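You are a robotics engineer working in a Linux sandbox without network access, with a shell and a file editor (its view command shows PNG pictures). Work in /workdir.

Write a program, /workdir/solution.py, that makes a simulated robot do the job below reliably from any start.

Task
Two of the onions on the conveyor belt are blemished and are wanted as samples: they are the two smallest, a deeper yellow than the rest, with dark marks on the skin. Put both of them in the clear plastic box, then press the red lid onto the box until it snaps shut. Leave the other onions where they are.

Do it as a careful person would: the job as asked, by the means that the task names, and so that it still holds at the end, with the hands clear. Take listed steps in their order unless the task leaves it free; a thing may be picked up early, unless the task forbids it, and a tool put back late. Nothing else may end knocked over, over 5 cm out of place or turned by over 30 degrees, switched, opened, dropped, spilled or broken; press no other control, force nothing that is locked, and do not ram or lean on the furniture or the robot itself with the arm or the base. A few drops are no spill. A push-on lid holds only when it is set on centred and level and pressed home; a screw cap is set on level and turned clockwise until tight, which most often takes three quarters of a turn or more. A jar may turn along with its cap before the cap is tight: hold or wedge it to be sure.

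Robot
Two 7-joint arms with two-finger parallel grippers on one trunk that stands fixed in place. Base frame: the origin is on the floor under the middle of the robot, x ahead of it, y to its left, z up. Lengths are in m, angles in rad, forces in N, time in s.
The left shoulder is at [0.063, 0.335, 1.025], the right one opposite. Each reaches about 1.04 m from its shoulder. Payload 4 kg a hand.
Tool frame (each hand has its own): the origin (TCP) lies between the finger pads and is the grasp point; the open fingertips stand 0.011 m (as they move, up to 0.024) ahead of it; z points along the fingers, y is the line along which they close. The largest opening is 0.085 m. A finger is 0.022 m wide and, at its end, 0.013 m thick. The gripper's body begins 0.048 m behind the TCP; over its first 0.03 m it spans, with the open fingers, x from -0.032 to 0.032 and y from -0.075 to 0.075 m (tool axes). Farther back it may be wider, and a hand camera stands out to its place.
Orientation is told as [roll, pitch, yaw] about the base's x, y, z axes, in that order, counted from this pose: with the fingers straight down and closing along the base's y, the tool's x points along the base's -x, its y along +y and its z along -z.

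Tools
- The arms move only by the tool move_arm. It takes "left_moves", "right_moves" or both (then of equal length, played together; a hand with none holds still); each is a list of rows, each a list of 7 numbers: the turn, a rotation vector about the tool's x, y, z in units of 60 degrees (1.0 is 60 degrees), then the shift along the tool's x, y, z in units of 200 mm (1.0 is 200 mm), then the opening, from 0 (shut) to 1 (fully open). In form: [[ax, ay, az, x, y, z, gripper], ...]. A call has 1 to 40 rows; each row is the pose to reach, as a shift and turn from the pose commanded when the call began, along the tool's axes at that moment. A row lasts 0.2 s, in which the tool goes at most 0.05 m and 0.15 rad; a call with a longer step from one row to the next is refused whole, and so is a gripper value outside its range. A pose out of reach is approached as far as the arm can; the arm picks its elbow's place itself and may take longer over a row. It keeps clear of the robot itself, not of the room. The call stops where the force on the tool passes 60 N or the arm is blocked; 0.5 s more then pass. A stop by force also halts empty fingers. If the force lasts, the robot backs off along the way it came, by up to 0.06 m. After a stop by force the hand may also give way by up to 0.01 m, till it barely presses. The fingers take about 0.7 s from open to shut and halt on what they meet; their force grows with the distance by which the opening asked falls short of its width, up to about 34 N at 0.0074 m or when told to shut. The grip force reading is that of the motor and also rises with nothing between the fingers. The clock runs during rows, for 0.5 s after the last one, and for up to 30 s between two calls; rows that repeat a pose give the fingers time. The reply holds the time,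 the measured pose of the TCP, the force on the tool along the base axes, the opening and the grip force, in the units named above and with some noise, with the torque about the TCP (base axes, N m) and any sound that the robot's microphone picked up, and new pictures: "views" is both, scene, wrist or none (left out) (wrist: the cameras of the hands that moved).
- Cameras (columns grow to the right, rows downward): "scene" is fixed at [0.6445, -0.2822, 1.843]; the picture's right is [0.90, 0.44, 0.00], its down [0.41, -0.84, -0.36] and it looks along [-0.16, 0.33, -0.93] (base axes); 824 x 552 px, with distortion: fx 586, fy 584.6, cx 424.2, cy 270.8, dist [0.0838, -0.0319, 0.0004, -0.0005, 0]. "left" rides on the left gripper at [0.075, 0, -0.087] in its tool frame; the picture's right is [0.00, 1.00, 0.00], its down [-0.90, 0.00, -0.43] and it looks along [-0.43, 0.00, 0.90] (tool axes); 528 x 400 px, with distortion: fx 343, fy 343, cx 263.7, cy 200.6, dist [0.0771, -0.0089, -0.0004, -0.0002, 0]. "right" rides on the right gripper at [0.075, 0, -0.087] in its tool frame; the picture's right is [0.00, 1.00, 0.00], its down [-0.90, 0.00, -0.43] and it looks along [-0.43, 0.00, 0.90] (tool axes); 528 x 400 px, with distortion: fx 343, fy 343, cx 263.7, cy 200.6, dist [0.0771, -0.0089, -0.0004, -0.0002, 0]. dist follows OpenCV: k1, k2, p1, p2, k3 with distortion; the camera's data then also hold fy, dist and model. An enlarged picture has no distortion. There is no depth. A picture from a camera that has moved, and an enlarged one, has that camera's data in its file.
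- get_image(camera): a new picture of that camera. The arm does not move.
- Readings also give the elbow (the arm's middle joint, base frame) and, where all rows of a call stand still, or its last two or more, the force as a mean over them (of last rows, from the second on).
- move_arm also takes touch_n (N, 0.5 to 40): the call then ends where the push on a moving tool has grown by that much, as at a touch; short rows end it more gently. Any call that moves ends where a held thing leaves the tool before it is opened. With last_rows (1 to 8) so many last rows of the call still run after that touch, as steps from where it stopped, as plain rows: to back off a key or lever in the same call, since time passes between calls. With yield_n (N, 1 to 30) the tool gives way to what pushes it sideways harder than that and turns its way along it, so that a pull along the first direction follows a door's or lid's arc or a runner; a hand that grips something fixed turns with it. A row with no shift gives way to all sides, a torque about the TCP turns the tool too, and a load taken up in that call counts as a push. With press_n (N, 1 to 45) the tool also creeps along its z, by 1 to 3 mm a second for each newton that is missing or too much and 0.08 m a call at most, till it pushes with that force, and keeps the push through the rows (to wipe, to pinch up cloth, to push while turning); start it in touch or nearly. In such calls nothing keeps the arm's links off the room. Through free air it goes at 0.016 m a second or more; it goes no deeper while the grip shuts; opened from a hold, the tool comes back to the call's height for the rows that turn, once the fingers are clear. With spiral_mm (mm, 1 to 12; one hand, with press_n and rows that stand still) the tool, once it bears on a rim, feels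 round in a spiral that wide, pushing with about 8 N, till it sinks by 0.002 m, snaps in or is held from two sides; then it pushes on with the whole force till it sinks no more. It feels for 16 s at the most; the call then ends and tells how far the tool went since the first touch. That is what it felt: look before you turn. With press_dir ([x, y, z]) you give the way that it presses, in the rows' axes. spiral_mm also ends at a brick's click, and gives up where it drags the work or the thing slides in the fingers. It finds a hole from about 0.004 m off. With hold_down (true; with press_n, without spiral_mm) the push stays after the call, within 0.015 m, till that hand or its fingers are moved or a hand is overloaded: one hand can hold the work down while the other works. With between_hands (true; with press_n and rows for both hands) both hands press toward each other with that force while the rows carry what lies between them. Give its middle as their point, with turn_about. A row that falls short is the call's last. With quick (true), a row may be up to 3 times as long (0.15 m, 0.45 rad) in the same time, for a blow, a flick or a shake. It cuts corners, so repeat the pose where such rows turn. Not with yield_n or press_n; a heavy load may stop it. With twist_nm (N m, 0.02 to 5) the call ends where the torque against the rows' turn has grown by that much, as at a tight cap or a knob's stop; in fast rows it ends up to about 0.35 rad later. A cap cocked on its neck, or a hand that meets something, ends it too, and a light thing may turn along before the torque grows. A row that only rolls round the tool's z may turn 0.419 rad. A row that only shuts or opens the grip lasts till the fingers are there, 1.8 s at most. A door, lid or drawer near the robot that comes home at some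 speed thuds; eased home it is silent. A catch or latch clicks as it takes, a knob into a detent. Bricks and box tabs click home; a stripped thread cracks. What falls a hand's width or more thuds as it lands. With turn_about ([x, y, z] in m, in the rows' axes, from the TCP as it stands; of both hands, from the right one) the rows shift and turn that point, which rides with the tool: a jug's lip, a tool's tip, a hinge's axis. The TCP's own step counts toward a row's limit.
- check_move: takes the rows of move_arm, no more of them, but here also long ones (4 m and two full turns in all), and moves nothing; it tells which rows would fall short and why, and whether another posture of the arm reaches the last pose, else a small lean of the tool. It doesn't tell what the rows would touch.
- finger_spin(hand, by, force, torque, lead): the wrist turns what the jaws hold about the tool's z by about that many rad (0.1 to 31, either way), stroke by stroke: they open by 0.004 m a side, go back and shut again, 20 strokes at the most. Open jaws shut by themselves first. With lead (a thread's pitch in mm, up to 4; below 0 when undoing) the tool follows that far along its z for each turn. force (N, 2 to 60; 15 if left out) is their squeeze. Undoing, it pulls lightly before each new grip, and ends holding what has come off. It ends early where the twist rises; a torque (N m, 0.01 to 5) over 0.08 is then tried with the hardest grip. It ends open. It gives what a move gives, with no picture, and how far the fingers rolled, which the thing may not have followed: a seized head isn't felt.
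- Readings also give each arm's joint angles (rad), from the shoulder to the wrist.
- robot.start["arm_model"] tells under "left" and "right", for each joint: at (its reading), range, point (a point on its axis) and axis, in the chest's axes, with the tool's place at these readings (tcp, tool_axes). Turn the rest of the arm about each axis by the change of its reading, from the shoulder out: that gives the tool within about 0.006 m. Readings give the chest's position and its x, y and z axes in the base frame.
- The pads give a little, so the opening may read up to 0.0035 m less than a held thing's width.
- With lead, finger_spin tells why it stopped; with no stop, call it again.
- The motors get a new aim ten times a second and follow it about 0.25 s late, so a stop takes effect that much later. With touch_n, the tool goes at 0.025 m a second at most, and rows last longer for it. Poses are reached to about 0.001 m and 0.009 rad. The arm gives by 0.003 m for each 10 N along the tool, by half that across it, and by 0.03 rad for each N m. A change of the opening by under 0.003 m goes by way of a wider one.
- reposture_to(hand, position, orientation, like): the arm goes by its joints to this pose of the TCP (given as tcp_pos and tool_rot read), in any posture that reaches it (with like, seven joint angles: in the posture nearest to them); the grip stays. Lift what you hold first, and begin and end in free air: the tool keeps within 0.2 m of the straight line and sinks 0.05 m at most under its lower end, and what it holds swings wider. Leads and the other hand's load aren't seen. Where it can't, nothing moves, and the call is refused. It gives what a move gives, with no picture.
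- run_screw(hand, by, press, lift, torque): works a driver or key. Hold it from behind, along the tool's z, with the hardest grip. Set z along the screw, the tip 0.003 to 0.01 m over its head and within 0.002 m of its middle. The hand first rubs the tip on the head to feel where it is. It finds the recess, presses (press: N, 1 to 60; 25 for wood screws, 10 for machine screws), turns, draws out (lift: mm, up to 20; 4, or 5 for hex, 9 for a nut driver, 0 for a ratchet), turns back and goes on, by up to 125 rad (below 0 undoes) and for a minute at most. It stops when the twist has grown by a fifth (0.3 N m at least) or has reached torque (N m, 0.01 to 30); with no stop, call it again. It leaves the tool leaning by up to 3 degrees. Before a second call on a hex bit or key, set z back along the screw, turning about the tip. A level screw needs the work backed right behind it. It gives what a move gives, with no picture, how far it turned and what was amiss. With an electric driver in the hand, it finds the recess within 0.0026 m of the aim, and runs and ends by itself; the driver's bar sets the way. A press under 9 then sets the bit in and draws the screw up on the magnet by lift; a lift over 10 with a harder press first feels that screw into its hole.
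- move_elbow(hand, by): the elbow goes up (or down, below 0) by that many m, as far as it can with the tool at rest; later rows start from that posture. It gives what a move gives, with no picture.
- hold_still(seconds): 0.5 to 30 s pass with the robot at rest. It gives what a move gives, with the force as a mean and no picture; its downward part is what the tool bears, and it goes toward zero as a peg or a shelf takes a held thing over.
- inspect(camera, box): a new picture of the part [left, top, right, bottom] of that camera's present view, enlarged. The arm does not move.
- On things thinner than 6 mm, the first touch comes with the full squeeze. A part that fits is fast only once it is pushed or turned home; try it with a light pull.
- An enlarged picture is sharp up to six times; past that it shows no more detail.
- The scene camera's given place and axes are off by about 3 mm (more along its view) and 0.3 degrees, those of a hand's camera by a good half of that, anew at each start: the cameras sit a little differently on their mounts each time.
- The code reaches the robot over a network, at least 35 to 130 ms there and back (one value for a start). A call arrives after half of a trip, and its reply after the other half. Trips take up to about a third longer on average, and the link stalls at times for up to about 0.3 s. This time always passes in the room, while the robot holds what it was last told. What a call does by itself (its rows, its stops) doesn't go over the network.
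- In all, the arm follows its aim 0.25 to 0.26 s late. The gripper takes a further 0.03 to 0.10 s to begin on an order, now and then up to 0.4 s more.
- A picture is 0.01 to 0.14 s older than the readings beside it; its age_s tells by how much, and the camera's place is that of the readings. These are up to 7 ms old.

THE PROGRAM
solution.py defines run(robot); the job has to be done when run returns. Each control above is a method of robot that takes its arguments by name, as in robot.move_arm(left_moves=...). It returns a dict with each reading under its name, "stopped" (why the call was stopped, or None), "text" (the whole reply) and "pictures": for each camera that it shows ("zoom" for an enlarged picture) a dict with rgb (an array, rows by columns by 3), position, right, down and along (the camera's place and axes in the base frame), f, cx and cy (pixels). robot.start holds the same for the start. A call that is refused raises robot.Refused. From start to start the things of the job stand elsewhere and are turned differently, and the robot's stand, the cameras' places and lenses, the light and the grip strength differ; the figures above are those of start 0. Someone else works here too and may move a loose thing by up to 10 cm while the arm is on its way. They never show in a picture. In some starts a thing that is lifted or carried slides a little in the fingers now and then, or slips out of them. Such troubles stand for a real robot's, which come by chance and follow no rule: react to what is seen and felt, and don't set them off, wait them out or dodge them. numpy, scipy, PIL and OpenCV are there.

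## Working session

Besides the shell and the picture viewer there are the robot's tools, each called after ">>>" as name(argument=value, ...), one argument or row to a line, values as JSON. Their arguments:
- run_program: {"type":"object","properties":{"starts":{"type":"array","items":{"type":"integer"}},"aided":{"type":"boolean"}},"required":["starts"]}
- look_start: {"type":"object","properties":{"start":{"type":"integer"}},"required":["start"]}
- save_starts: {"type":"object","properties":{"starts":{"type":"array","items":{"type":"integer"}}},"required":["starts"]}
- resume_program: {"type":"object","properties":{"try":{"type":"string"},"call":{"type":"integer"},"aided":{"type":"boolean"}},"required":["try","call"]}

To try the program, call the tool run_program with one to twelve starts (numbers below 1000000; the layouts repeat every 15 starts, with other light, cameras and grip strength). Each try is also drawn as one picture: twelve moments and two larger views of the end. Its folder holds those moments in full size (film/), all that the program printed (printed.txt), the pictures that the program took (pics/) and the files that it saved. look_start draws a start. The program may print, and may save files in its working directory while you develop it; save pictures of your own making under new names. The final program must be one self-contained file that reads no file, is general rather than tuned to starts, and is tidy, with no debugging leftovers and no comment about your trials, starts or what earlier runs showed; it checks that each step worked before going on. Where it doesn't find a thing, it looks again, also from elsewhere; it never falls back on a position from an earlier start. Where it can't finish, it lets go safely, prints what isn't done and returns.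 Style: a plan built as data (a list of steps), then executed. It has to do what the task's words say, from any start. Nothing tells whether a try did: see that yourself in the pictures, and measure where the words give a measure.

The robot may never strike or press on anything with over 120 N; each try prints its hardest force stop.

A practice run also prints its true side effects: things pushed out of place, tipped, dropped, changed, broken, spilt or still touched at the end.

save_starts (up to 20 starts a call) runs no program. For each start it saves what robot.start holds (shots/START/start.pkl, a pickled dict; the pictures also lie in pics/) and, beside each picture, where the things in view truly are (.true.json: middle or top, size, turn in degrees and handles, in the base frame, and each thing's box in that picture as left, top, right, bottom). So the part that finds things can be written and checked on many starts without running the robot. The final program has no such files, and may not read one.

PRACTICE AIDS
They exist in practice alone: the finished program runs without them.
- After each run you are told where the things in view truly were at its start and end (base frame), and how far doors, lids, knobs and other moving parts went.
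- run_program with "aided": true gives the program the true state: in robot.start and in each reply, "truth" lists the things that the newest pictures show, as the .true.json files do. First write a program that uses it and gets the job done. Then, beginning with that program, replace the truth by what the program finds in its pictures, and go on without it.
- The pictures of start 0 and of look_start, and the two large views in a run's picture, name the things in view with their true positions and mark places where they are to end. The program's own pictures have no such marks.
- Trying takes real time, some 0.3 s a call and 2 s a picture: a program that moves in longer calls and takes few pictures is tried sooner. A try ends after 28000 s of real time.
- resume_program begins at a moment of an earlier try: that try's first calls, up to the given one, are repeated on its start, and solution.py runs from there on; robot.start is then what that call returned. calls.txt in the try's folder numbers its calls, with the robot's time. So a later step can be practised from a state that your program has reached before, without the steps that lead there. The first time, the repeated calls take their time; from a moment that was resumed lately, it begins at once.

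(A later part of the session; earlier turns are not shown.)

```bash
cd /workdir; cat src/a_head.py src/b_vision.py
```

```text
"""Put the two blemished onions in the clear box, then snap the red lid onto it."""
import copy
import itertools
import math
from dataclasses import dataclass, field
from typing import Callable

import cv2
import numpy as np
from scipy.optimize import least_squares
from scipy.spatial.transform import Rotation

UP = np.array([0.0, 0.0, 1.0])
RAD = math.radians

# The part of the belt within reach, and the belt's height until it has been measured.
WORK_AREA = (0.42, 1.10, -0.70, 0.70)
NOMINAL_BELT_Z = 0.85
BELT_TINT = np.array([0.96, 1.0, 1.01])

# Outlines are (half length, half width, corner radius). A box's pose is that of the middle
# of its top; a lid's pose is that of the middle of its top.
BOX_OUTLINE = (0.101, 0.066, 0.026)
BOX_HEIGHT = 0.098
BOX_LIP = 0.005
BOX_TAPER = 0.007
BOX_FLOOR = 0.003
LID_OUTLINE = (0.105, 0.070, 0.030)
LID_SKIRT = 0.017
LID_HEIGHT = 0.027
LID_TAB_HALF_WIDTH = 0.025
LID_RIM_WIDTH = 0.014
LID_RECESS = 0.004
LID_OVER_BOX = 0.0085
SAMPLE_RADIUS = 0.0325


# ---------------------------------------------------------------- geometry

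def unit(vector):
    return vector / np.linalg.norm(vector, axis=-1, keepdims=True)


def turn(rotation_vector):
    return Rotation.from_rotvec(rotation_vector).as_matrix()


def wrap(angle):
    return (angle + math.pi) % (2 * math.pi) - math.pi


@dataclass
class Pose:
    """A place and three axes (the columns), in the base frame or in another pose's frame."""
    at: np.ndarray
    axes: np.ndarray

    def __mul__(self, other):
        return Pose(self.to_base(other.at), self.axes @ other.axes)

    def inverse(self):
        return Pose(-self.at @ self.axes, self.axes.T)

    def to_base(self, points):
        return self.at + np.asarray(points) @ self.axes.T

    def to_local(self, points):
        return (np.asarray(points) - self.at) @ self.axes

    def shifted(self, shift):
        return Pose(self.at + shift, self.axes)

    def turned(self, rotation_vector, about):
        rotation = turn(rotation_vector)
        return Pose(about + rotation @ (self.at - about), rotation @ self.axes)

    def gap(self, other):
        """The distance and the angle to another pose."""
        return np.linalg.norm(other.at - self.at), Rotation.from_matrix(self.axes.T @ other.axes).magnitude()

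    @property
    def tilt(self):
        return math.acos(min(1.0, abs(self.axes[2, 2])))

    @property
    def yaw(self):
        return math.atan2(self.axes[1, 0], self.axes[0, 0])


def level_pose(at, yaw):
    return Pose(np.array(at, float), turn(yaw * UP))


def outline_distance(outline, points):
    """Signed distance of points from a rounded rectangle in the xy plane, negative inside."""
    half_length, half_width, radius = outline
    x = np.abs(points[..., 0]) - half_length + radius
    y = np.abs(points[..., 1]) - half_width + radius
    return np.hypot(np.maximum(x, 0), np.maximum(y, 0)) + np.minimum(np.maximum(x, y), 0) - radius


def outline_points(outline, spacing=0.004):
    """Points round a rounded rectangle, with their outward normals."""
    half_length, half_width, radius = outline
    hubs = [np.array([sx * (half_length - radius), sy * (half_width - radius), 0.0])
            for sx, sy in ((1, 1), (-1, 1), (-1, -1), (1, -1))]
    points, normals = [], []
    for k, hub in enumerate(hubs):
        for angle in np.linspace(k, k + 1, round(1.6 * radius / spacing)) * math.pi / 2:
            normals.append(np.array([math.cos(angle), math.sin(angle), 0.0]))
            points.append(hub + radius * normals[-1])
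        side = hubs[(k + 1) % 4] - hub
        for share in np.linspace(0, 1, round(np.linalg.norm(side) / spacing))[1:-1]:
            normals.append(normals[-1])
            points.append(hub + share * side + radius * normals[-1])
    return np.array(points), np.array(normals)


# ---------------------------------------------------------------- pictures

class Picture:
    """A camera's picture, read by points of the base frame."""

    def __init__(self, data, gains=(1, 1, 1)):
        raw = np.asarray(data["rgb"], np.float32)
        balanced = raw * np.asarray(gains, np.float32)
        burnt_out = np.clip((raw - 240) / 10, 0, 1)
        self.rgb = np.minimum(255, balanced + burnt_out * (balanced.max(-1, keepdims=True) - balanced))
        axes = np.array([data["right"], data["down"], data["along"]], float).T
        self.camera = Pose(np.array(data["position"], float), Rotation.from_matrix(axes).as_matrix())
        self.focal = np.array([data["f"], data.get("fy", data["f"])])
        self.centre = np.array([data["cx"], data["cy"]])
        self.distortion = data.get("dist", np.zeros(5))
        self.hidden = np.pad(np.zeros(np.array(self.rgb.shape[:2]) - 4, np.uint8), 2, constant_values=1)

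    def project(self, points):
        local = self.camera.to_local(points)
        depth = np.maximum(local[..., 2], 1e-3)
        x, y = np.clip(local[..., 0] / depth, -1.5, 1.5), np.clip(local[..., 1] / depth, -1.5, 1.5)
        k1, k2, p1, p2, k3 = self.distortion
        r2 = x * x + y * y
        gain = 1 + r2 * (k1 + r2 * (k2 + r2 * k3))
        bent = np.stack([x * gain + 2 * p1 * x * y + p2 * (r2 + 2 * x * x),
                         y * gain + 2 * p2 * x * y + p1 * (r2 + 2 * y * y)], -1)
        return bent * self.focal + self.centre

    def hide(self, points):
        """Mark what lies behind a convex body, given by its points, as not shown."""
        hull = cv2.convexHull(self.project(points).astype(np.int32))
        cv2.fillConvexPoly(self.hidden, hull, 1)
        cv2.polylines(self.hidden, [hull], True, 1, 7)

    def without_lid(self):
        """The same picture, with all that is red marked as not shown."""
        other = copy.copy(self)
        red = cv2.morphologyEx((redness(self.rgb) > 25).astype(np.uint8), cv2.MORPH_OPEN, np.ones((3, 3)))
        other.hidden = self.hidden | cv2.dilate(red, np.ones((5, 5)))
        return other

    def shows(self, points):
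        pixels = np.clip(self.project(points), 0, np.array(self.hidden.shape[::-1]) - 1).astype(int)
        return self.hidden[pixels[..., 1], pixels[..., 0]] == 0

    def colours(self, points):
        """The colours at a two-dimensional array of points."""
        pixels = self.project(points).astype(np.float32)
        return cv2.remap(self.rgb, pixels[..., 0], pixels[..., 1], cv2.INTER_LINEAR,
                         borderMode=cv2.BORDER_REPLICATE)

    def rays(self, points):
        return unit(points - self.camera.at)

    def at_height(self, points, z):
        """Where the lines of sight through points meet a level plane."""
        rays = points - self.camera.at
        return self.camera.at + rays * (z - self.camera.at[2]) / rays[..., 2:]


CELL = 0.002


def level_grid(area, z):
    x, y = np.meshgrid(np.arange(area[0], area[1], CELL), np.arange(area[2], area[3], CELL))
    return np.stack([x, y, np.full_like(x, z)], -1)


def white_balance(data):
    """The gains that give the belt its own tint in a camera's pictures."""
    picture, grid = Picture(data), level_grid(WORK_AREA, NOMINAL_BELT_Z)
    belt = picture.colours(grid)[picture.shows(grid)]
    if len(belt) < 1000:
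        return np.ones(3)
    ratios = np.median((belt + 1) / (belt[:, 1:2] + 1), axis=0)
    return BELT_TINT / ratios


def area_round(point, reach):
    return point[0] - reach, point[0] + reach, point[1] - reach, point[1] + reach


def disc(radius):
    return cv2.getStructuringElement(cv2.MORPH_ELLIPSE, (2 * round(radius / CELL) + 1,) * 2)


def redness(rgb):
    return rgb[..., 0] - rgb[..., 1] - np.abs(rgb[..., 1] - rgb[..., 2])


def lightness(rgb):
    return np.log(rgb.mean(-1) + 20)


def yellowness(rgb):
    return np.minimum(rgb[..., 0], rgb[..., 1]) - rgb[..., 2]


def onion_tone(rgb):
    """High on onion skin, whether pale or deep yellow."""
    return rgb[..., 1] + 1.5 * np.clip(yellowness(rgb), 0, 60)


# ---------------------------------------------------------------- box and lid

def match_outline(grid, layers, outline, yaws):
    """Best level pose of an outline; each layer is (map, bright band, dark bands) across it."""
    side = np.arange(-65, 66) * CELL
    offsets = np.stack([*np.meshgrid(side, side), np.zeros((131, 131))], -1)
    best_score, best_pose = -np.inf, None
    for yaw in yaws:
        distance = outline_distance(outline, offsets @ turn(yaw * UP))
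        score = 0
        for evidence, bright, darks in layers:
            bands = [((distance >= low) & (distance < high)).astype(np.float32) for low, high in [bright, *darks]]
            kernel = bands[0] / bands[0].sum() - sum(bands[1:]) / sum(bands[1:]).sum()
            score = score + cv2.filter2D(evidence.astype(np.float32), -1, kernel, borderType=cv2.BORDER_CONSTANT)
        peak = np.unravel_index(np.argmax(score), score.shape)
        if score[peak] > best_score:
            best_score, best_pose = score[peak], level_pose(grid[peak], yaw)
    return best_pose


def edge_offsets(picture, points, tangents, channel, reach, half_band=None):
    """Across each point of a contour, the offset of the strongest edge (or bright band)."""
    across = unit(np.cross(picture.rays(points), tangents))
    step = 0.00025
    offsets = np.arange(-reach - 0.005, reach + 0.005, step)
    line = points[:, None] + offsets[None, :, None] * across[:, None]
    profile = sum(channel(picture.colours(line + slide * tangents[:, None])) for slide in (-0.0012, 0, 0.0012)) / 3
    pixel = np.median(np.linalg.norm(points - picture.camera.at, axis=1)) / picture.focal[0]
    profile = cv2.GaussianBlur(profile.astype(np.float32), (0, 1), max(1.0, 0.6 * pixel / step))
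    lag = max(2, round(pixel / step))
    fall = np.roll(profile, lag, 1) - np.roll(profile, -lag, 1)
    if half_band:
        half = round(half_band / step)
        fall = np.roll(fall, -half, 1) - np.roll(fall, half, 1)
    fall[:, np.abs(offsets) > reach] = -np.inf
    strength = np.where(picture.shows(line).all(1), fall.max(1), np.nan)
    return across, offsets[fall.argmax(1)], strength


def box_contour(picture, pose, reach):
    points, normals = outline_points(BOX_OUTLINE)
    points = points - (normals + UP) * BOX_LIP / 2
    tangents = np.cross(UP, normals) @ pose.axes.T
    across, offsets, strength = edge_offsets(picture, pose.to_base(points), tangents, lightness, reach, BOX_LIP / 2)
    return points, across, offsets, strength / 0.12


def lid_contour(picture, pose, reach):
    points, normals = outline_points(LID_OUTLINE)
    profile = np.array([(0, LID_SKIRT), (0, 0.003), (0.0005, 0.0013), (0.0015, 0.0004), (0.003, 0)])
    options = points[:, None] - normals[:, None] * profile[:, :1] - UP * profile[:, 1:]
    sight = options - pose.to_local(picture.camera.at)
    outermost = np.argmax(np.einsum("ijk,ik->ij", sight, normals) / np.abs(sight[..., 2]), 1)
    on_tab = (outermost == 0) & (np.abs(points[:, 1]) < LID_TAB_HALF_WIDTH + 0.008)
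    points = options[np.arange(len(points)), outermost][~on_tab]
    tangents = np.cross(UP, normals[~on_tab]) @ pose.axes.T
    across, offsets, strength = edge_offsets(picture, pose.to_base(points), tangents, redness, reach)
    return points, across, offsets, strength / 25


@dataclass
class Fit:
    """A fitted pose, the share of the contour in view that agrees, and the share in view."""
    pose: Pose
    agreement: float
    in_view: float


def fit_contour(contour, pictures, pose, leeway, reaches=(0.007, 0.004, 0.0025, 0.002)):
    """Pull a pose onto its contour in the pictures.

    leeway holds how far (m, rad) the pose is expected to be off along and about its own axes.
    """
    start, change, leeway = pose, np.zeros(6), np.array(leeway, float)

    def changed(by):
        return start * Pose(by[:3], turn(by[3:]))

    for reach in reaches:
        found = [contour(picture, pose, reach) for picture in pictures]
        points, across, offsets, strength = (np.concatenate(part) for part in zip(*found))
        seen = pose.to_base(points) + offsets[:, None] * across
        weight = np.clip(np.nan_to_num(strength) - 0.3, 0, 1)

        def misses(scaled):
            return np.einsum("ij,ij->i", changed(scaled * leeway).to_base(points) - seen, across)

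        def cost(scaled):
            miss = misses(scaled) / (reach / 4)
            return np.concatenate([weight * miss / np.sqrt(1 + miss ** 2), scaled])

        change = least_squares(cost, change, max_nfev=25).x
        pose = changed(change * leeway)
    visible = ~np.isnan(strength)
    agrees = (weight > 0.3) & (np.abs(misses(change)) < 0.0012)
    return Fit(pose, agrees.sum() / max(1, visible.sum()), visible.mean())


LEVEL = (0.02, 0.02, 0.0005, 1e-5, 1e-5, 0.2)
LEVEL_NEAR_HEIGHT = (0.02, 0.02, 0.003, 1e-5, 1e-5, 0.2)
LEVEL_ANY_HEIGHT = (0.02, 0.02, 0.02, 1e-5, 1e-5, 0.2)
ANY_POSE = (0.02, 0.02, 0.03, 0.3, 0.3, 0.2)
IN_THE_JAWS = (0.001, 0.006, 0.0003, 0.01, 0.01, 0.02)
ALL_YAWS = np.arange(0, math.pi, RAD(3))


def match_box(picture, area, rim_z, yaws):
    """The box shows as a thin bright rim round a patch that is lighter than the belt."""
    grid = level_grid(area, rim_z - BOX_LIP / 2)
    rgb, visible = picture.colours(grid), picture.shows(grid)
    grey = visible & (np.ptp(rgb, axis=-1) < 0.25 * rgb.max(-1))
    light = cv2.GaussianBlur(lightness(rgb), (0, 0), 0.6)
    ridge = np.clip(cv2.morphologyEx(light, cv2.MORPH_TOPHAT, disc(0.005)) / 0.1, 0, 1) * grey
    patch = np.clip((light - cv2.erode(light, disc(0.03))) / 0.5, 0, 1) * grey
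    layers = [(ridge, (-0.0045, -0.0005), [(-0.011, -0.006), (0.001, 0.006)]),
              (0.7 * patch, (-0.03, 0), [(0.002, 0.02)])]
    return match_outline(grid, layers, BOX_OUTLINE, yaws).shifted(UP * BOX_LIP / 2)


def find_box(picture, area, rim_z):
    picture = picture.without_lid()
    fit = fit_contour(box_contour, [picture], match_box(picture, area, rim_z, ALL_YAWS), LEVEL_ANY_HEIGHT)
    dbg('  find_box %.2f %.2f' % (fit.agreement, fit.in_view))  #dbg
    return fit.pose if fit.agreement > 0.5 and fit.in_view > 0.5 else None


def follow_box(picture, known):
    """Find the box from a part of its rim, where it was last seen or not far from there."""
    picture = picture.without_lid()
    fit = fit_contour(box_contour, [picture], known, LEVEL)
    dbg('  follow_box %.2f %.2f' % (fit.agreement, fit.in_view))  #dbg
    if fit.agreement < 0.9:
        guess = match_box(picture, area_round(known.at, 0.25), known.at[2], known.yaw + np.radians(range(-45, 46, 3)))
        fit = max(fit, fit_contour(box_contour, [picture], guess, LEVEL), key=lambda option: option.agreement)
        dbg('  follow_box wide %.2f %.2f' % (fit.agreement, fit.in_view))  #dbg
    return fit.pose if fit.agreement > 0.6 and fit.in_view > 0.1 else None


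def lid_body():
    top = outline_points(LID_OUTLINE)[0]
    return np.concatenate([top - UP * 0.002, top - UP * LID_SKIRT,
                           top[np.abs(top[:, 1]) < LID_TAB_HALF_WIDTH] - UP * LID_HEIGHT])


def filled(mask):
    """A mask with its holes filled, as glare leaves them in the lid, and its specks removed."""
    grown = cv2.dilate(mask.astype(np.uint8), disc(0.006))
    cv2.drawContours(grown, cv2.findContours(grown, cv2.RETR_EXTERNAL, cv2.CHAIN_APPROX_SIMPLE)[0], -1, 1, cv2.FILLED)
    return cv2.morphologyEx(cv2.erode(grown, disc(0.006)), cv2.MORPH_OPEN, disc(0.004))


def match_lid(picture, area, top_z):
    """Poses, level or tilted, whose silhouette spans the largest red patch; the best comes first."""
    grid = level_grid(area, top_z)
    visible = picture.shows(grid).astype(np.uint8)
    red = filled((redness(picture.colours(grid)) > 22) * visible)
    _, labels, stats, _ = cv2.connectedComponentsWithStats(red)
    sizes = stats[1:, cv2.CC_STAT_AREA] * CELL ** 2
    if not np.any(sizes > 0.004):
        return []
    patch = labels == 1 + sizes.argmax()
    points, near_hidden = grid[patch], cv2.erode(visible, disc(0.006), borderValue=0)[patch] == 0
    angles = np.arange(48) * math.pi / 24
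    directions = np.array([np.cos(angles), np.sin(angles), np.zeros(48)])
    spans = points @ directions
    cut_off, spans = near_hidden[spans.argmax(0)], spans.max(0) + CELL / 2
    long_axis = np.linalg.eigh(np.cov(points[:, :2].T))[1][:, 1]
    start, body = level_pose(points.mean(0), math.atan2(long_axis[1], long_axis[0])), lid_body()

    def misses(change):
        pose = start * Pose(change[:3], turn(change[3:]))
        miss = (picture.at_height(pose.to_base(body), top_z) @ directions).max(0) - spans
        return np.append(np.where(cut_off, np.minimum(miss, 0), miss), change[2:5] * (0.02, 0.002, 0.002))

    turns = [(0, 0, 0), (0.7, 0, 0), (-0.7, 0, 0), (0, 0.5, 0), (0, -0.5, 0), (0.5, 0, 1.5), (-0.5, 0, 1.5)]
    found = sorted((least_squares(misses, [0, 0, 0, *rotation], x_scale=[0.01] * 3 + [0.1] * 3, max_nfev=30)
                    for rotation in turns), key=lambda result: result.cost)
    poses = [start * Pose(result.x[:3], turn(result.x[3:])) for result in found]
    return [pose for pose in poses if pose.axes[2, 2] > 0.2]


def find_lid(picture, area, top_z):
    best = Fit(None, 0.0, 0.0)
    for guess in match_lid(picture, area, top_z):
        fit = fit_contour(lid_contour, [picture], guess, ANY_POSE)
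        if fit.in_view > 0.5 and fit.agreement > best.agreement:
            best = fit
        if best.agreement > 0.92:
            break
    dbg('  find_lid %.2f %.2f' % (best.agreement, best.in_view))  #dbg
    return best.pose if best.agreement > 0.55 else None


# ---------------------------------------------------------------- onions

@dataclass(eq=False)
class Onion:
    """An onion's place, mean radius and greatest width, its skin, and the share of its outline that was seen."""
    at: np.ndarray
    radius: float
    width: float
    yellow: float
    marks: float
    clear_edge: float


def fit_oval(angles, radii):
    """The greatest width of an outline given by its spokes, and how many of them lie on it."""
    waves = np.stack([np.ones_like(angles), np.cos(angles), np.sin(angles), np.cos(2 * angles), np.sin(2 * angles)], 1)
    oval = least_squares(lambda c: np.append(waves @ c - radii, 0.5 * c[3:]), [np.median(radii), 0, 0, 0, 0],
                         loss="cauchy", f_scale=0.0007, x_scale=0.01)
    return 2 * (oval.x[0] + math.hypot(*oval.x[3:])), np.sum(np.abs(oval.fun[:-2]) < 0.0015)


def measure_onion(picture, at, belt_z):
    """Fit a circle to the silhouette round a point and read the skin inside it."""
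    angles = np.arange(60) * math.pi / 30
    spokes = np.stack([np.cos(angles), np.sin(angles)], 1)
    radii = np.arange(0.018, 0.052, 0.00025)
    radius = None
    for _ in range(3):
        ray = picture.rays(at)
        first = unit(np.cross(ray, picture.camera.axes[:, 1]))
        plane = np.array([first, np.cross(ray, first)])
        points = at + radii[None, :, None] * (spokes @ plane)[:, None]
        tone = cv2.GaussianBlur(onion_tone(picture.colours(points)), (0, 1), 3)
        fall = np.roll(tone, 7, 1) - np.roll(tone, -7, 1)
        fall[:, :7] = fall[:, -7:] = 0
        if radius:
            fall[:, np.abs(radii - radius) > 0.008] = 0
        edge = fall.argmax(1)
        shown = picture.shows(points[np.arange(60), np.minimum(edge + 8, len(radii) - 1)])
        sharp = shown & (fall.max(1) > 40)
        if sharp.sum() < 20:
            return None
        rim = spokes[sharp] * radii[edge[sharp], None]
        circle = least_squares(lambda c: np.linalg.norm(rim - c[:2], axis=1) - c[2],
                               [0, 0, np.median(radii[edge[sharp]])], loss="cauchy", f_scale=0.0015, x_scale=0.01)
        at, radius = at + circle.x[:2] @ plane, circle.x[2]
    width, on_oval = fit_oval(angles[sharp], radii[edge[sharp]])
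    if not 0.027 < radius < 0.045 or width > 0.09 or on_oval < max(20, 0.55 * shown.sum()):
        return None
    inner = at + (np.sqrt(np.linspace(0.01, 0.8, 20)) * radius)[None, :, None] * (spokes @ plane)[:, None]
    skin = picture.colours(inner)[picture.shows(inner)]
    if len(skin) < 400:
        return None
    yellow = np.percentile(yellowness(skin) / (skin[:, 1] + 1), 65)
    marks = np.mean(skin[:, 1] < 0.65 * np.median(skin[:, 1]))
    centre = picture.at_height(at, belt_z + min(radius, 0.036))
    scale = np.linalg.norm(centre - picture.camera.at) / np.linalg.norm(at - picture.camera.at)
    return Onion(centre, radius * scale, width * scale, yellow, marks, on_oval / 60)


def find_onions(picture, area, belt_z):
    grid = level_grid(area, belt_z + SAMPLE_RADIUS)
    rgb, visible = picture.colours(grid), picture.shows(grid)
    if visible.sum() < 100:
        return []
    tone = onion_tone(rgb)
    dark, bright = np.percentile(tone[visible], [25, 99.5])
    skin = visible & (tone > 0.55 * dark + 0.45 * bright) & (redness(rgb) < 25)
    skin = cv2.morphologyEx(skin.astype(np.uint8), cv2.MORPH_CLOSE, disc(0.004))
    depth = cv2.GaussianBlur(cv2.distanceTransform(skin, cv2.DIST_L2, 5), (0, 0), 2) * CELL
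    peaks = np.argwhere((depth == cv2.dilate(depth, disc(0.016))) & (depth > 0.012) & (depth < 0.055))
    found = [measure_onion(picture, grid[tuple(peak)], belt_z) for peak in peaks]
    return distinct([onion for onion in found if onion and onion.marks < 0.2])


def distinct(onions):
    """Of several sightings of one onion, keep the clearest."""
    onions = sorted(onions, key=lambda onion: -onion.clear_edge)
    return [onion for k, onion in enumerate(onions)
            if all(np.linalg.norm(onion.at - other.at) > 0.045 for other in onions[:k])]


def sample_score(onion, usual_yellow):
    """Over 1 for a small, deep yellow or marked onion, under 0 for a sound one."""
    smallness = min(3.0, (0.071 - onion.width) / 0.001)
    if onion.clear_edge < 0.7:
        smallness = min(smallness, -1.0)
    return smallness + np.clip((onion.yellow - usual_yellow) / 0.06, -1, 1.5) + min(onion.marks, 0.05) / 0.05
```

```bash
cd /workdir; cat src/c_arm.py src/d_plan.py
```

```text
# ---------------------------------------------------------------- the hand's shape

FULL_OPENING = 0.085
CAMERA_ON_TOOL = np.array([0.075, 0.0, -0.087])
FINGERS_DOWN = np.diag([-1.0, 1.0, -1.0])


def tool_axes(yaw, swing=(0.0, 0.0, 0.0)):
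    """Fingers down and turned by yaw, then swung about a level rotation vector."""
    return turn(swing) @ turn(yaw * UP) @ FINGERS_DOWN


def lean_toward(heading, angle):
    """The swing that points the fingers toward a heading."""
    return angle * np.array([math.sin(heading), -math.cos(heading), 0.0])


def fingertip(width):
    """How far the fingertips stand ahead of the TCP; they move on an arc."""
    return math.sqrt(0.0575 ** 2 - (width / 2 - 0.0055) ** 2) - 0.033


def both_sides(blocks):
    return blocks + [(x, (-y[1], -y[0]), z) for x, y, z in blocks]


def finger_blocks(width):
    """The fingers as blocks, each a span along the tool's x, y and z."""
    half, tip = width / 2, fingertip(width)
    return both_sides([((-0.011, 0.011), (half, half + 0.014), (tip - 0.038, tip)),
                       ((-0.012, 0.012), (half, half + 0.022), (tip - 0.055, tip - 0.037)),
                       ((-0.012, 0.012), (half, half + 0.033), (tip - 0.055, tip - 0.043))])


KNUCKLES = ((-0.02, 0.016), (-0.08, 0.08), (-0.06, -0.033))
BODY_BLOCKS = both_sides([((-0.010, 0.010), (0.045, 0.076), (-0.093, -0.033))]) + [
    ((-0.032, 0.032), (-0.045, 0.045), (-0.082, -0.048)),
    ((-0.055, 0.032), (-0.045, 0.045), (-0.120, -0.082)),
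    ((0.060, 0.100), (-0.015, 0.015), (-0.120, -0.082)),
    ((-0.055, 0.080), (-0.046, 0.046), (-0.170, -0.120)),
    ((-0.045, 0.045), (-0.045, 0.045), (-0.310, -0.170))]


def block_edges(block, spacing=0.007):
    """Points along the twelve edges of a block."""
    ticks = [np.linspace(low, high, 1 + math.ceil((high - low) / spacing)) for low, high in block]
    return np.array([point for k in range(3)
                     for point in itertools.product(*block[:k], ticks[k], *block[k + 1:])])


def hand_points(*widths):
    blocks = BODY_BLOCKS + [block for width in widths for block in finger_blocks(width)]
    return np.concatenate([block_edges(block) for block in blocks])


def ball_points(radius):
    return radius * unit(np.array([p for p in itertools.product(range(-3, 4), repeat=3) if max(map(abs, p)) == 3]))


# ---------------------------------------------------------------- moving the arms

class Setback(Exception):
    """A step went wrong in a way that another look and another try may mend."""


class Link:
    """The robot's controls, with the latest readings and whether the lid has been heard to snap."""

    def __init__(self, robot):
        self.robot = robot
        self.readings = dict(robot.start)
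        self.gains = {camera: white_balance(data) for camera, data in robot.start["pictures"].items()}
        self.heard_snap = False

    def call(self, control, **arguments):
        try:
            reply = getattr(self.robot, control)(**arguments)
        except self.robot.Refused as refusal:
            raise Setback(f"{control} was refused: {refusal}") from refusal
        self.readings.update(reply)
        sounds = [line for line in reply["text"].splitlines() if line.startswith("heard")]
        self.heard_snap |= any("snap" in line for line in sounds)
        dbg_reply(control, arguments, reply)  #dbg
        return reply

    def picture(self, camera):
        return Picture(self.call("get_image", camera=camera)["pictures"][camera], self.gains[camera])


class Arm:
    WRIST_BEHIND_TCP = 0.3095
    WRIST_REACH = 0.722
    MAX_SPIN = RAD(140)
    ROW_SHIFT, ROW_TURN, ROWS_PER_CALL = 0.04, 0.12, 21

    def __init__(self, link, side):
        self.link, self.side = link, side
        self.outward = 1 if side == "left" else -1
        start = link.readings
        chest = Pose(np.array(start["chest position"]), np.array(start["chest axes"]).T)
        self.shoulder = chest.to_base(start["arm_model"][side]["point"][1])
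        self.grip = self.width

    def reading(self, name):
        return self.link.readings[f"{self.side}_{name}"]

    @property
    def pose(self):
        axes = Rotation.from_euler("xyz", self.reading("tool_rot")).as_matrix() @ FINGERS_DOWN
        return Pose(np.array(self.reading("tcp_pos")), axes)

    @property
    def width(self):
        return min(FULL_OPENING, max(0.0, self.reading("opening")))

    def heading(self, point):
        return math.atan2(point[1] - self.shoulder[1], point[0] - self.shoulder[0])

    def wrist(self, pose):
        return pose.at - self.WRIST_BEHIND_TCP * pose.axes[:, 2]

    def split(self, pose):
        """A pose's yaw, swing and spin; the spin is zero with the camera facing away from the shoulder."""
        fingers = pose.axes[:, 2]
        swing = lean_toward(math.atan2(fingers[1], fingers[0]), math.acos(np.clip(-fingers[2], -1, 1)))
        neutral = self.heading(self.wrist(pose)) + math.pi
        spin = wrap(Pose(pose.at, turn(-swing) @ pose.axes @ FINGERS_DOWN).yaw - neutral)
        return neutral + spin, swing, spin

    def stretch(self, pose):
        return np.linalg.norm(self.wrist(pose) - self.shoulder)

    def reaches(self, *poses):
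        return all(self.stretch(pose) <= self.WRIST_REACH and abs(self.split(pose)[2]) <= self.MAX_SPIN
                   for pose in poses)

    def raised(self, pose, z):
        """The pose lifted to at least a height, and drawn toward the shoulder if that is too far."""
        pose = pose.shifted(UP * max(0.0, z - pose.at[2]))
        offset = self.wrist(pose) - self.shoulder
        allowed = math.sqrt(max(0.0, self.WRIST_REACH ** 2 - offset[2] ** 2))
        return pose.shifted(offset * (1, 1, 0) * min(0.0, allowed / math.hypot(*offset[:2]) - 1))

    def aimed_at(self, point, standoff):
        """A pose from which the hand's camera looks down on a point as steeply as it can."""
        heading = self.heading(point)
        for lean in range(17, 70, 4):
            axes = tool_axes(heading + math.pi, lean_toward(heading, RAD(lean)))
            pose = Pose(point - standoff * axes @ (-0.11, 0, 1), axes)
            if self.reaches(pose):
                break
        return self.raised(pose, 0.0)

    def path(self, targets, row_shift):
        """Evenly spaced poses through the targets, turning the way that keeps the wrist in its range."""
        at, (yaw, swing, spin) = self.pose.at, self.split(self.pose)
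        if abs(spin) > RAD(150) and spin * self.outward * self.reading("joint angles")[6] > 0:
            yaw -= math.copysign(2 * math.pi, spin)
        poses = []
        for target in targets:
            end_yaw, end_swing, _ = self.split(target)
            angle = math.hypot(end_yaw - yaw, np.linalg.norm(end_swing - swing))
            count = math.ceil(max(np.linalg.norm(target.at - at) / row_shift, angle / self.ROW_TURN, 0.1))
            for share in np.arange(1, count + 1) / count:
                axes = tool_axes(yaw + share * (end_yaw - yaw), swing + share * (end_swing - swing))
                poses.append(Pose(at + share * (target.at - at), axes))
            at, yaw, swing = target.at, end_yaw, end_swing
        return poses

    def play(self, poses, **options):
        """Run poses as rows; returns why the arm stopped early, if it did."""
        for first in range(0, len(poses), self.ROWS_PER_CALL):
            origin, chunk = self.pose.inverse(), poses[first:first + self.ROWS_PER_CALL]
            rows = [[*(Rotation.from_matrix(step.axes).as_rotvec() / RAD(60)).tolist(), *(step.at / 0.2).tolist(),
                     float(self.grip / FULL_OPENING)] for step in (origin * pose for pose in chunk + chunk[-1:])]
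            stopped = self.link.call("move_arm", **{f"{self.side}_moves": rows}, **options)["stopped"]
            if stopped:
                return stopped
        return None

    def move(self, *targets, row_shift=ROW_SHIFT):
        stopped = self.play(self.path(targets, row_shift))
        if stopped:
            raise Setback(f"the {self.side} arm {stopped}")
        shift, angle = self.pose.gap(targets[-1])
        if shift > 0.02 or angle > 0.08:
            raise Setback(f"the {self.side} arm fell short")

    def settle(self, target):
        """Take out what error is left after a longer move."""
        for _ in range(2):
            shift, angle = self.pose.gap(target)
            if shift > 0.0007 or angle > 0.007:
                self.move(target)

    def feel(self, target, force, row_shift=0.004):
        """Go slowly toward a target; returns whether something was touched on the way."""
        return bool(self.play(self.path([target], row_shift), touch_n=force))

    def untwist(self):
        """Bring shoulder, elbow and wrist into one upright plane, the posture that leaves most room to move."""
        upright = [-self.outward * self.heading(self.pose.at), 0.1, 0.0, 1.4, 0.0, 1.7, 0.0]
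        dbg('joints', self.side, self.reading("joint angles"))  #dbg
        if np.abs(np.subtract(self.reading("joint angles"), upright)).max() > 0.6:
            self.link.call("reposture_to", hand=self.side, position=list(self.reading("tcp_pos")),
                           orientation=list(self.reading("tool_rot")), like=upright)
            dbg('untwisted', self.side, self.reading("joint angles"))  #dbg

    def set_grip(self, width):
        self.grip = min(FULL_OPENING, width)
        self.play([self.pose] * 2)

    def picture(self):
        picture = self.link.picture(self.side)
        dbg('joints', self.side, self.reading("joint angles"))  #dbg
        for block in [KNUCKLES, *finger_blocks(self.width)]:
            picture.hide(self.pose.to_base(block_edges(block)))
        return picture


# ---------------------------------------------------------------- choosing poses

CARRY_HEIGHT = BOX_HEIGHT + 0.06
ONION_HOVER = 0.065
RELEASE_GAP = 0.009
PINCH_OPENING = 0.038
PINCH_HOVER = 0.03
PINCH_GIVE = 0.002
HOOK_TILT = RAD(12)


@dataclass
class Scene:
    """What is known of the things on the belt, and the tool's poses with which a hold has been tried."""
    belt_z: float = NOMINAL_BELT_Z
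    belt_was_felt: bool = False
    box: Pose = None
    lid: Pose = None
    onions: list = field(default_factory=list)
    tried_holds: list = field(default_factory=list)

    def set_box(self, box):
        """The box gives the belt's height, until that has been felt."""
        if not self.belt_was_felt:
            self.belt_z = box.at[2] - BOX_HEIGHT
        self.box = box.shifted(UP * (self.belt_z + BOX_HEIGHT - box.at[2]))

    def times_tried(self, pose):
        return sum(shift < 0.02 and angle < 0.4 for shift, angle in map(pose.gap, self.tried_holds))

    def in_box(self, onion):
        return outline_distance(BOX_OUTLINE, self.box.to_local(onion.at)) < 0

    @property
    def boxed(self):
        return [onion for onion in self.onions if self.in_box(onion)]

    @property
    def loose(self):
        return [onion for onion in self.onions if not self.in_box(onion)]

    @property
    def carry_z(self):
        return self.belt_z + CARRY_HEIGHT


class Relief:
    """The top surface of the belt and all that stands on it, grown sideways and upward by a margin."""

    def __init__(self, scene, margin, without=None):
        grid = level_grid(WORK_AREA, scene.belt_z)
        rim = scene.belt_z + BOX_HEIGHT + margin
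        inner = -BOX_LIP - margin
        self.top = np.interp(outline_distance(BOX_OUTLINE, scene.box.to_local(grid)),
                             [inner - BOX_TAPER, inner, margin, margin + CELL],
                             [scene.belt_z + BOX_FLOOR, rim, rim, scene.belt_z + min(margin, 0.008)])
        for onion in scene.onions:
            if onion is not without:
                bulge = (onion.radius + margin) ** 2 - np.sum((grid - onion.at)[..., :2] ** 2, -1)
                self.cover(bulge > 0, onion.at[2] + np.sqrt(np.abs(bulge)))
        if scene.lid is not without:
            normal = scene.lid.axes[:, 2]
            face = grid + UP * ((scene.lid.at - grid) @ normal / normal[2])[..., None]
            self.cover(outline_distance(LID_OUTLINE, scene.lid.to_local(face)) < margin, face[..., 2] + margin)

    def cover(self, where, heights):
        self.top = np.where(where, np.maximum(self.top, heights), self.top)

    def rise_needed(self, points):
        """How far a body, given by its points, has to be lifted to lie on or above the surface."""
        rows = np.clip(np.rint((points[..., 1] - WORK_AREA[2]) / CELL).astype(int), 0, self.top.shape[0] - 1)
        columns = np.clip(np.rint((points[..., 0] - WORK_AREA[0]) / CELL).astype(int), 0, self.top.shape[1] - 1)
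        return np.max(self.top[rows, columns] - points[..., 2], -1)


@dataclass
class Choice:
    cost: float
    pose: Pose


def cheapest(choices):
    return min(choices, key=lambda choice: choice.cost, default=Choice(math.inf, None))


def crowding(reliefs, points):
    """Zero where a body has room on all sides; it grows steeply as the room runs out."""
    return sum(weight for weight, relief in reliefs if relief.rise_needed(points) > 0)


def graded_reliefs(scene, without):
    return [(weight, Relief(scene, margin, without))
            for margin, weight in ((0.02, 0.3), (0.014, 0.5), (0.009, 1), (0.005, 2), (0.002, 4), (0, 20))]


def choose_grasp(arm, scene, onion):
    """The tool's pose round an onion: jaws level, as upright and as far from other things as it can be."""
    reliefs, points = graded_reliefs(scene, onion), hand_points(FULL_OPENING, 2 * onion.radius)
    choices = []
    for spin, lean in itertools.product(np.radians(range(-130, 131, 10)), np.radians(range(-40, 76, 5))):
        facing = arm.heading(onion.at) + spin
        pose = Pose(onion.at, tool_axes(facing + math.pi, lean_toward(facing, lean)))
        if arm.reaches(pose, pose.shifted(UP * ONION_HOVER)):
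            cost = (crowding(reliefs, pose.to_base(points)) + lean ** 2 + 0.3 * abs(lean) + 0.15 * spin ** 2
                    + 0.6 * scene.times_tried(pose))
            choices.append(Choice(cost, pose))
    return cheapest(choices)


def choose_release(arm, scene, radius):
    """The tool's pose for letting an onion go: as low in the box as the hand fits, leaving room for two."""
    relief = Relief(scene, 0.004)
    hand = hand_points(2 * radius, 2 * radius + RELEASE_GAP)
    body = np.concatenate([hand[hand[:, 2] > -0.125], ball_points(radius)])
    spots = np.array([(x, y, BOX_FLOOR + radius - BOX_HEIGHT)
                      for x in np.arange(-0.05, 0.051, 0.005) for y in (-0.012, 0, 0.012)])
    places = scene.box.to_base(spots)
    if scene.boxed:
        overlap = [radius + other.radius - np.linalg.norm(places - other.at, axis=1) for other in scene.boxed]
        spot_costs = 2 * np.maximum(0, np.max(overlap, 0) + 0.002)
    else:
        spot_costs = 1.5 * np.maximum(0, 0.035 - np.abs(spots[:, 0]))
    choices = []
    for yaw, roll, pitch in itertools.product(np.radians((0, 70, 90, 110, 180, 250, 270, 290)),
                                              np.radians(range(-30, 31, 10)), np.radians(range(-40, 41, 10))):
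        axes = tool_axes(scene.box.yaw + yaw) @ turn((0, pitch, 0)) @ turn((roll, 0, 0))
        if arm.stretch(Pose(scene.box.at, axes)) > arm.WRIST_REACH + 0.06:
            continue
        drops = np.maximum(0, relief.rise_needed(places[:, None] + body @ axes.T))
        costs = drops + spot_costs + 0.02 * (roll ** 2 + pitch ** 2)
        for k in np.argsort(costs)[:8]:
            pose = Pose(places[k] + UP * drops[k], axes)
            if arm.reaches(pose, pose.shifted(UP * (scene.carry_z - pose.at[2]))):
                choices.append(Choice(100 * costs[k] + 0.1 * arm.split(pose)[2] ** 2, pose))
                break
    return cheapest(choices)


def onion_showing_box(box, axes, z):
    """The tool's pose at a height from which its camera sees the box's far rim beyond a held onion."""
    ahead = unit(axes[:, 0] * (1, 1, 0))
    rim = box.at + ahead / np.max(np.abs(ahead @ box.axes)[:2] / BOX_OUTLINE[:2])
    camera, sight = axes @ CAMERA_ON_TOOL, axes @ (-0.06, 0, 1)
    return Pose(rim + sight * (z + camera[2] - rim[2]) / sight[2] - camera, axes)


def either_way(pose):
    """A box or lid looks the same after half a turn."""
    return pose, Pose(pose.at, pose.axes @ turn(math.pi * UP))


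def pinch_on_lid(camera_side, lean):
    """The tool's pose, in the lid's frame, with the fingertips astride the rim at the lid's -x end."""
    axes = tool_axes(camera_side * math.pi / 2, (lean, 0, 0))
    tips = np.array([LID_RIM_WIDTH / 2 - LID_OUTLINE[0], 0, 0.011 * abs(math.sin(lean)) - LID_RECESS])
    return Pose(tips - fingertip(LID_RIM_WIDTH) * axes[:, 2], axes)


def lid_over_box(box, overhang, tilt, lift=0.0):
    """The lid's pose with its -x end on the box's rim, slid out along itself and raised at the far end."""
    seated = Pose(np.array([-overhang, 0, LID_OVER_BOX]), np.eye(3))
    return box * seated.turned((0, -tilt, 0), np.array([-BOX_OUTLINE[0], 0, 0])).shifted(UP * lift)


def lid_showing_box(box):
    """The lid's pose from which the holding hand's camera sees the box's near end beside it."""
    return lid_over_box(box, -0.045, HOOK_TILT, 0.022)


@dataclass
class LidChoice:
    cost: float
    arm: Arm
    lid: Pose
    pinch: Pose
    box: Pose


def choose_pinch(arms, scene):
    """Which hand takes the lid by which end, and which end of the box that goes to."""
    reliefs, points = graded_reliefs(scene, scene.lid), hand_points(PINCH_OPENING, LID_RIM_WIDTH)
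    choices = []
    for arm, lid, box, camera_side, lean in itertools.product(
            arms, either_way(scene.lid), either_way(scene.box), (1, -1), np.radians(range(-40, 41, 5))):
        pinch = pinch_on_lid(camera_side, lean)
        poses = [place * pinch for place in (lid, lid.shifted(UP * PINCH_HOVER), lid_showing_box(box),
                                             lid_over_box(box, -0.005, 0.0))]
        if arm.reaches(*poses):
            spins = [arm.split(pose)[2] for pose in poses]
            cost = (crowding(reliefs, poses[0].to_base(points)) + 8 * abs(lean) + 0.1 * np.ptp(spins) ** 2
                    + 0.05 * np.max(np.abs(spins)) ** 2 + 2 * max(map(arm.stretch, poses))
                    + 0.3 * scene.times_tried(poses[0]))
            choices.append(LidChoice(cost, arm, lid, pinch, box))
    return cheapest(choices)
```

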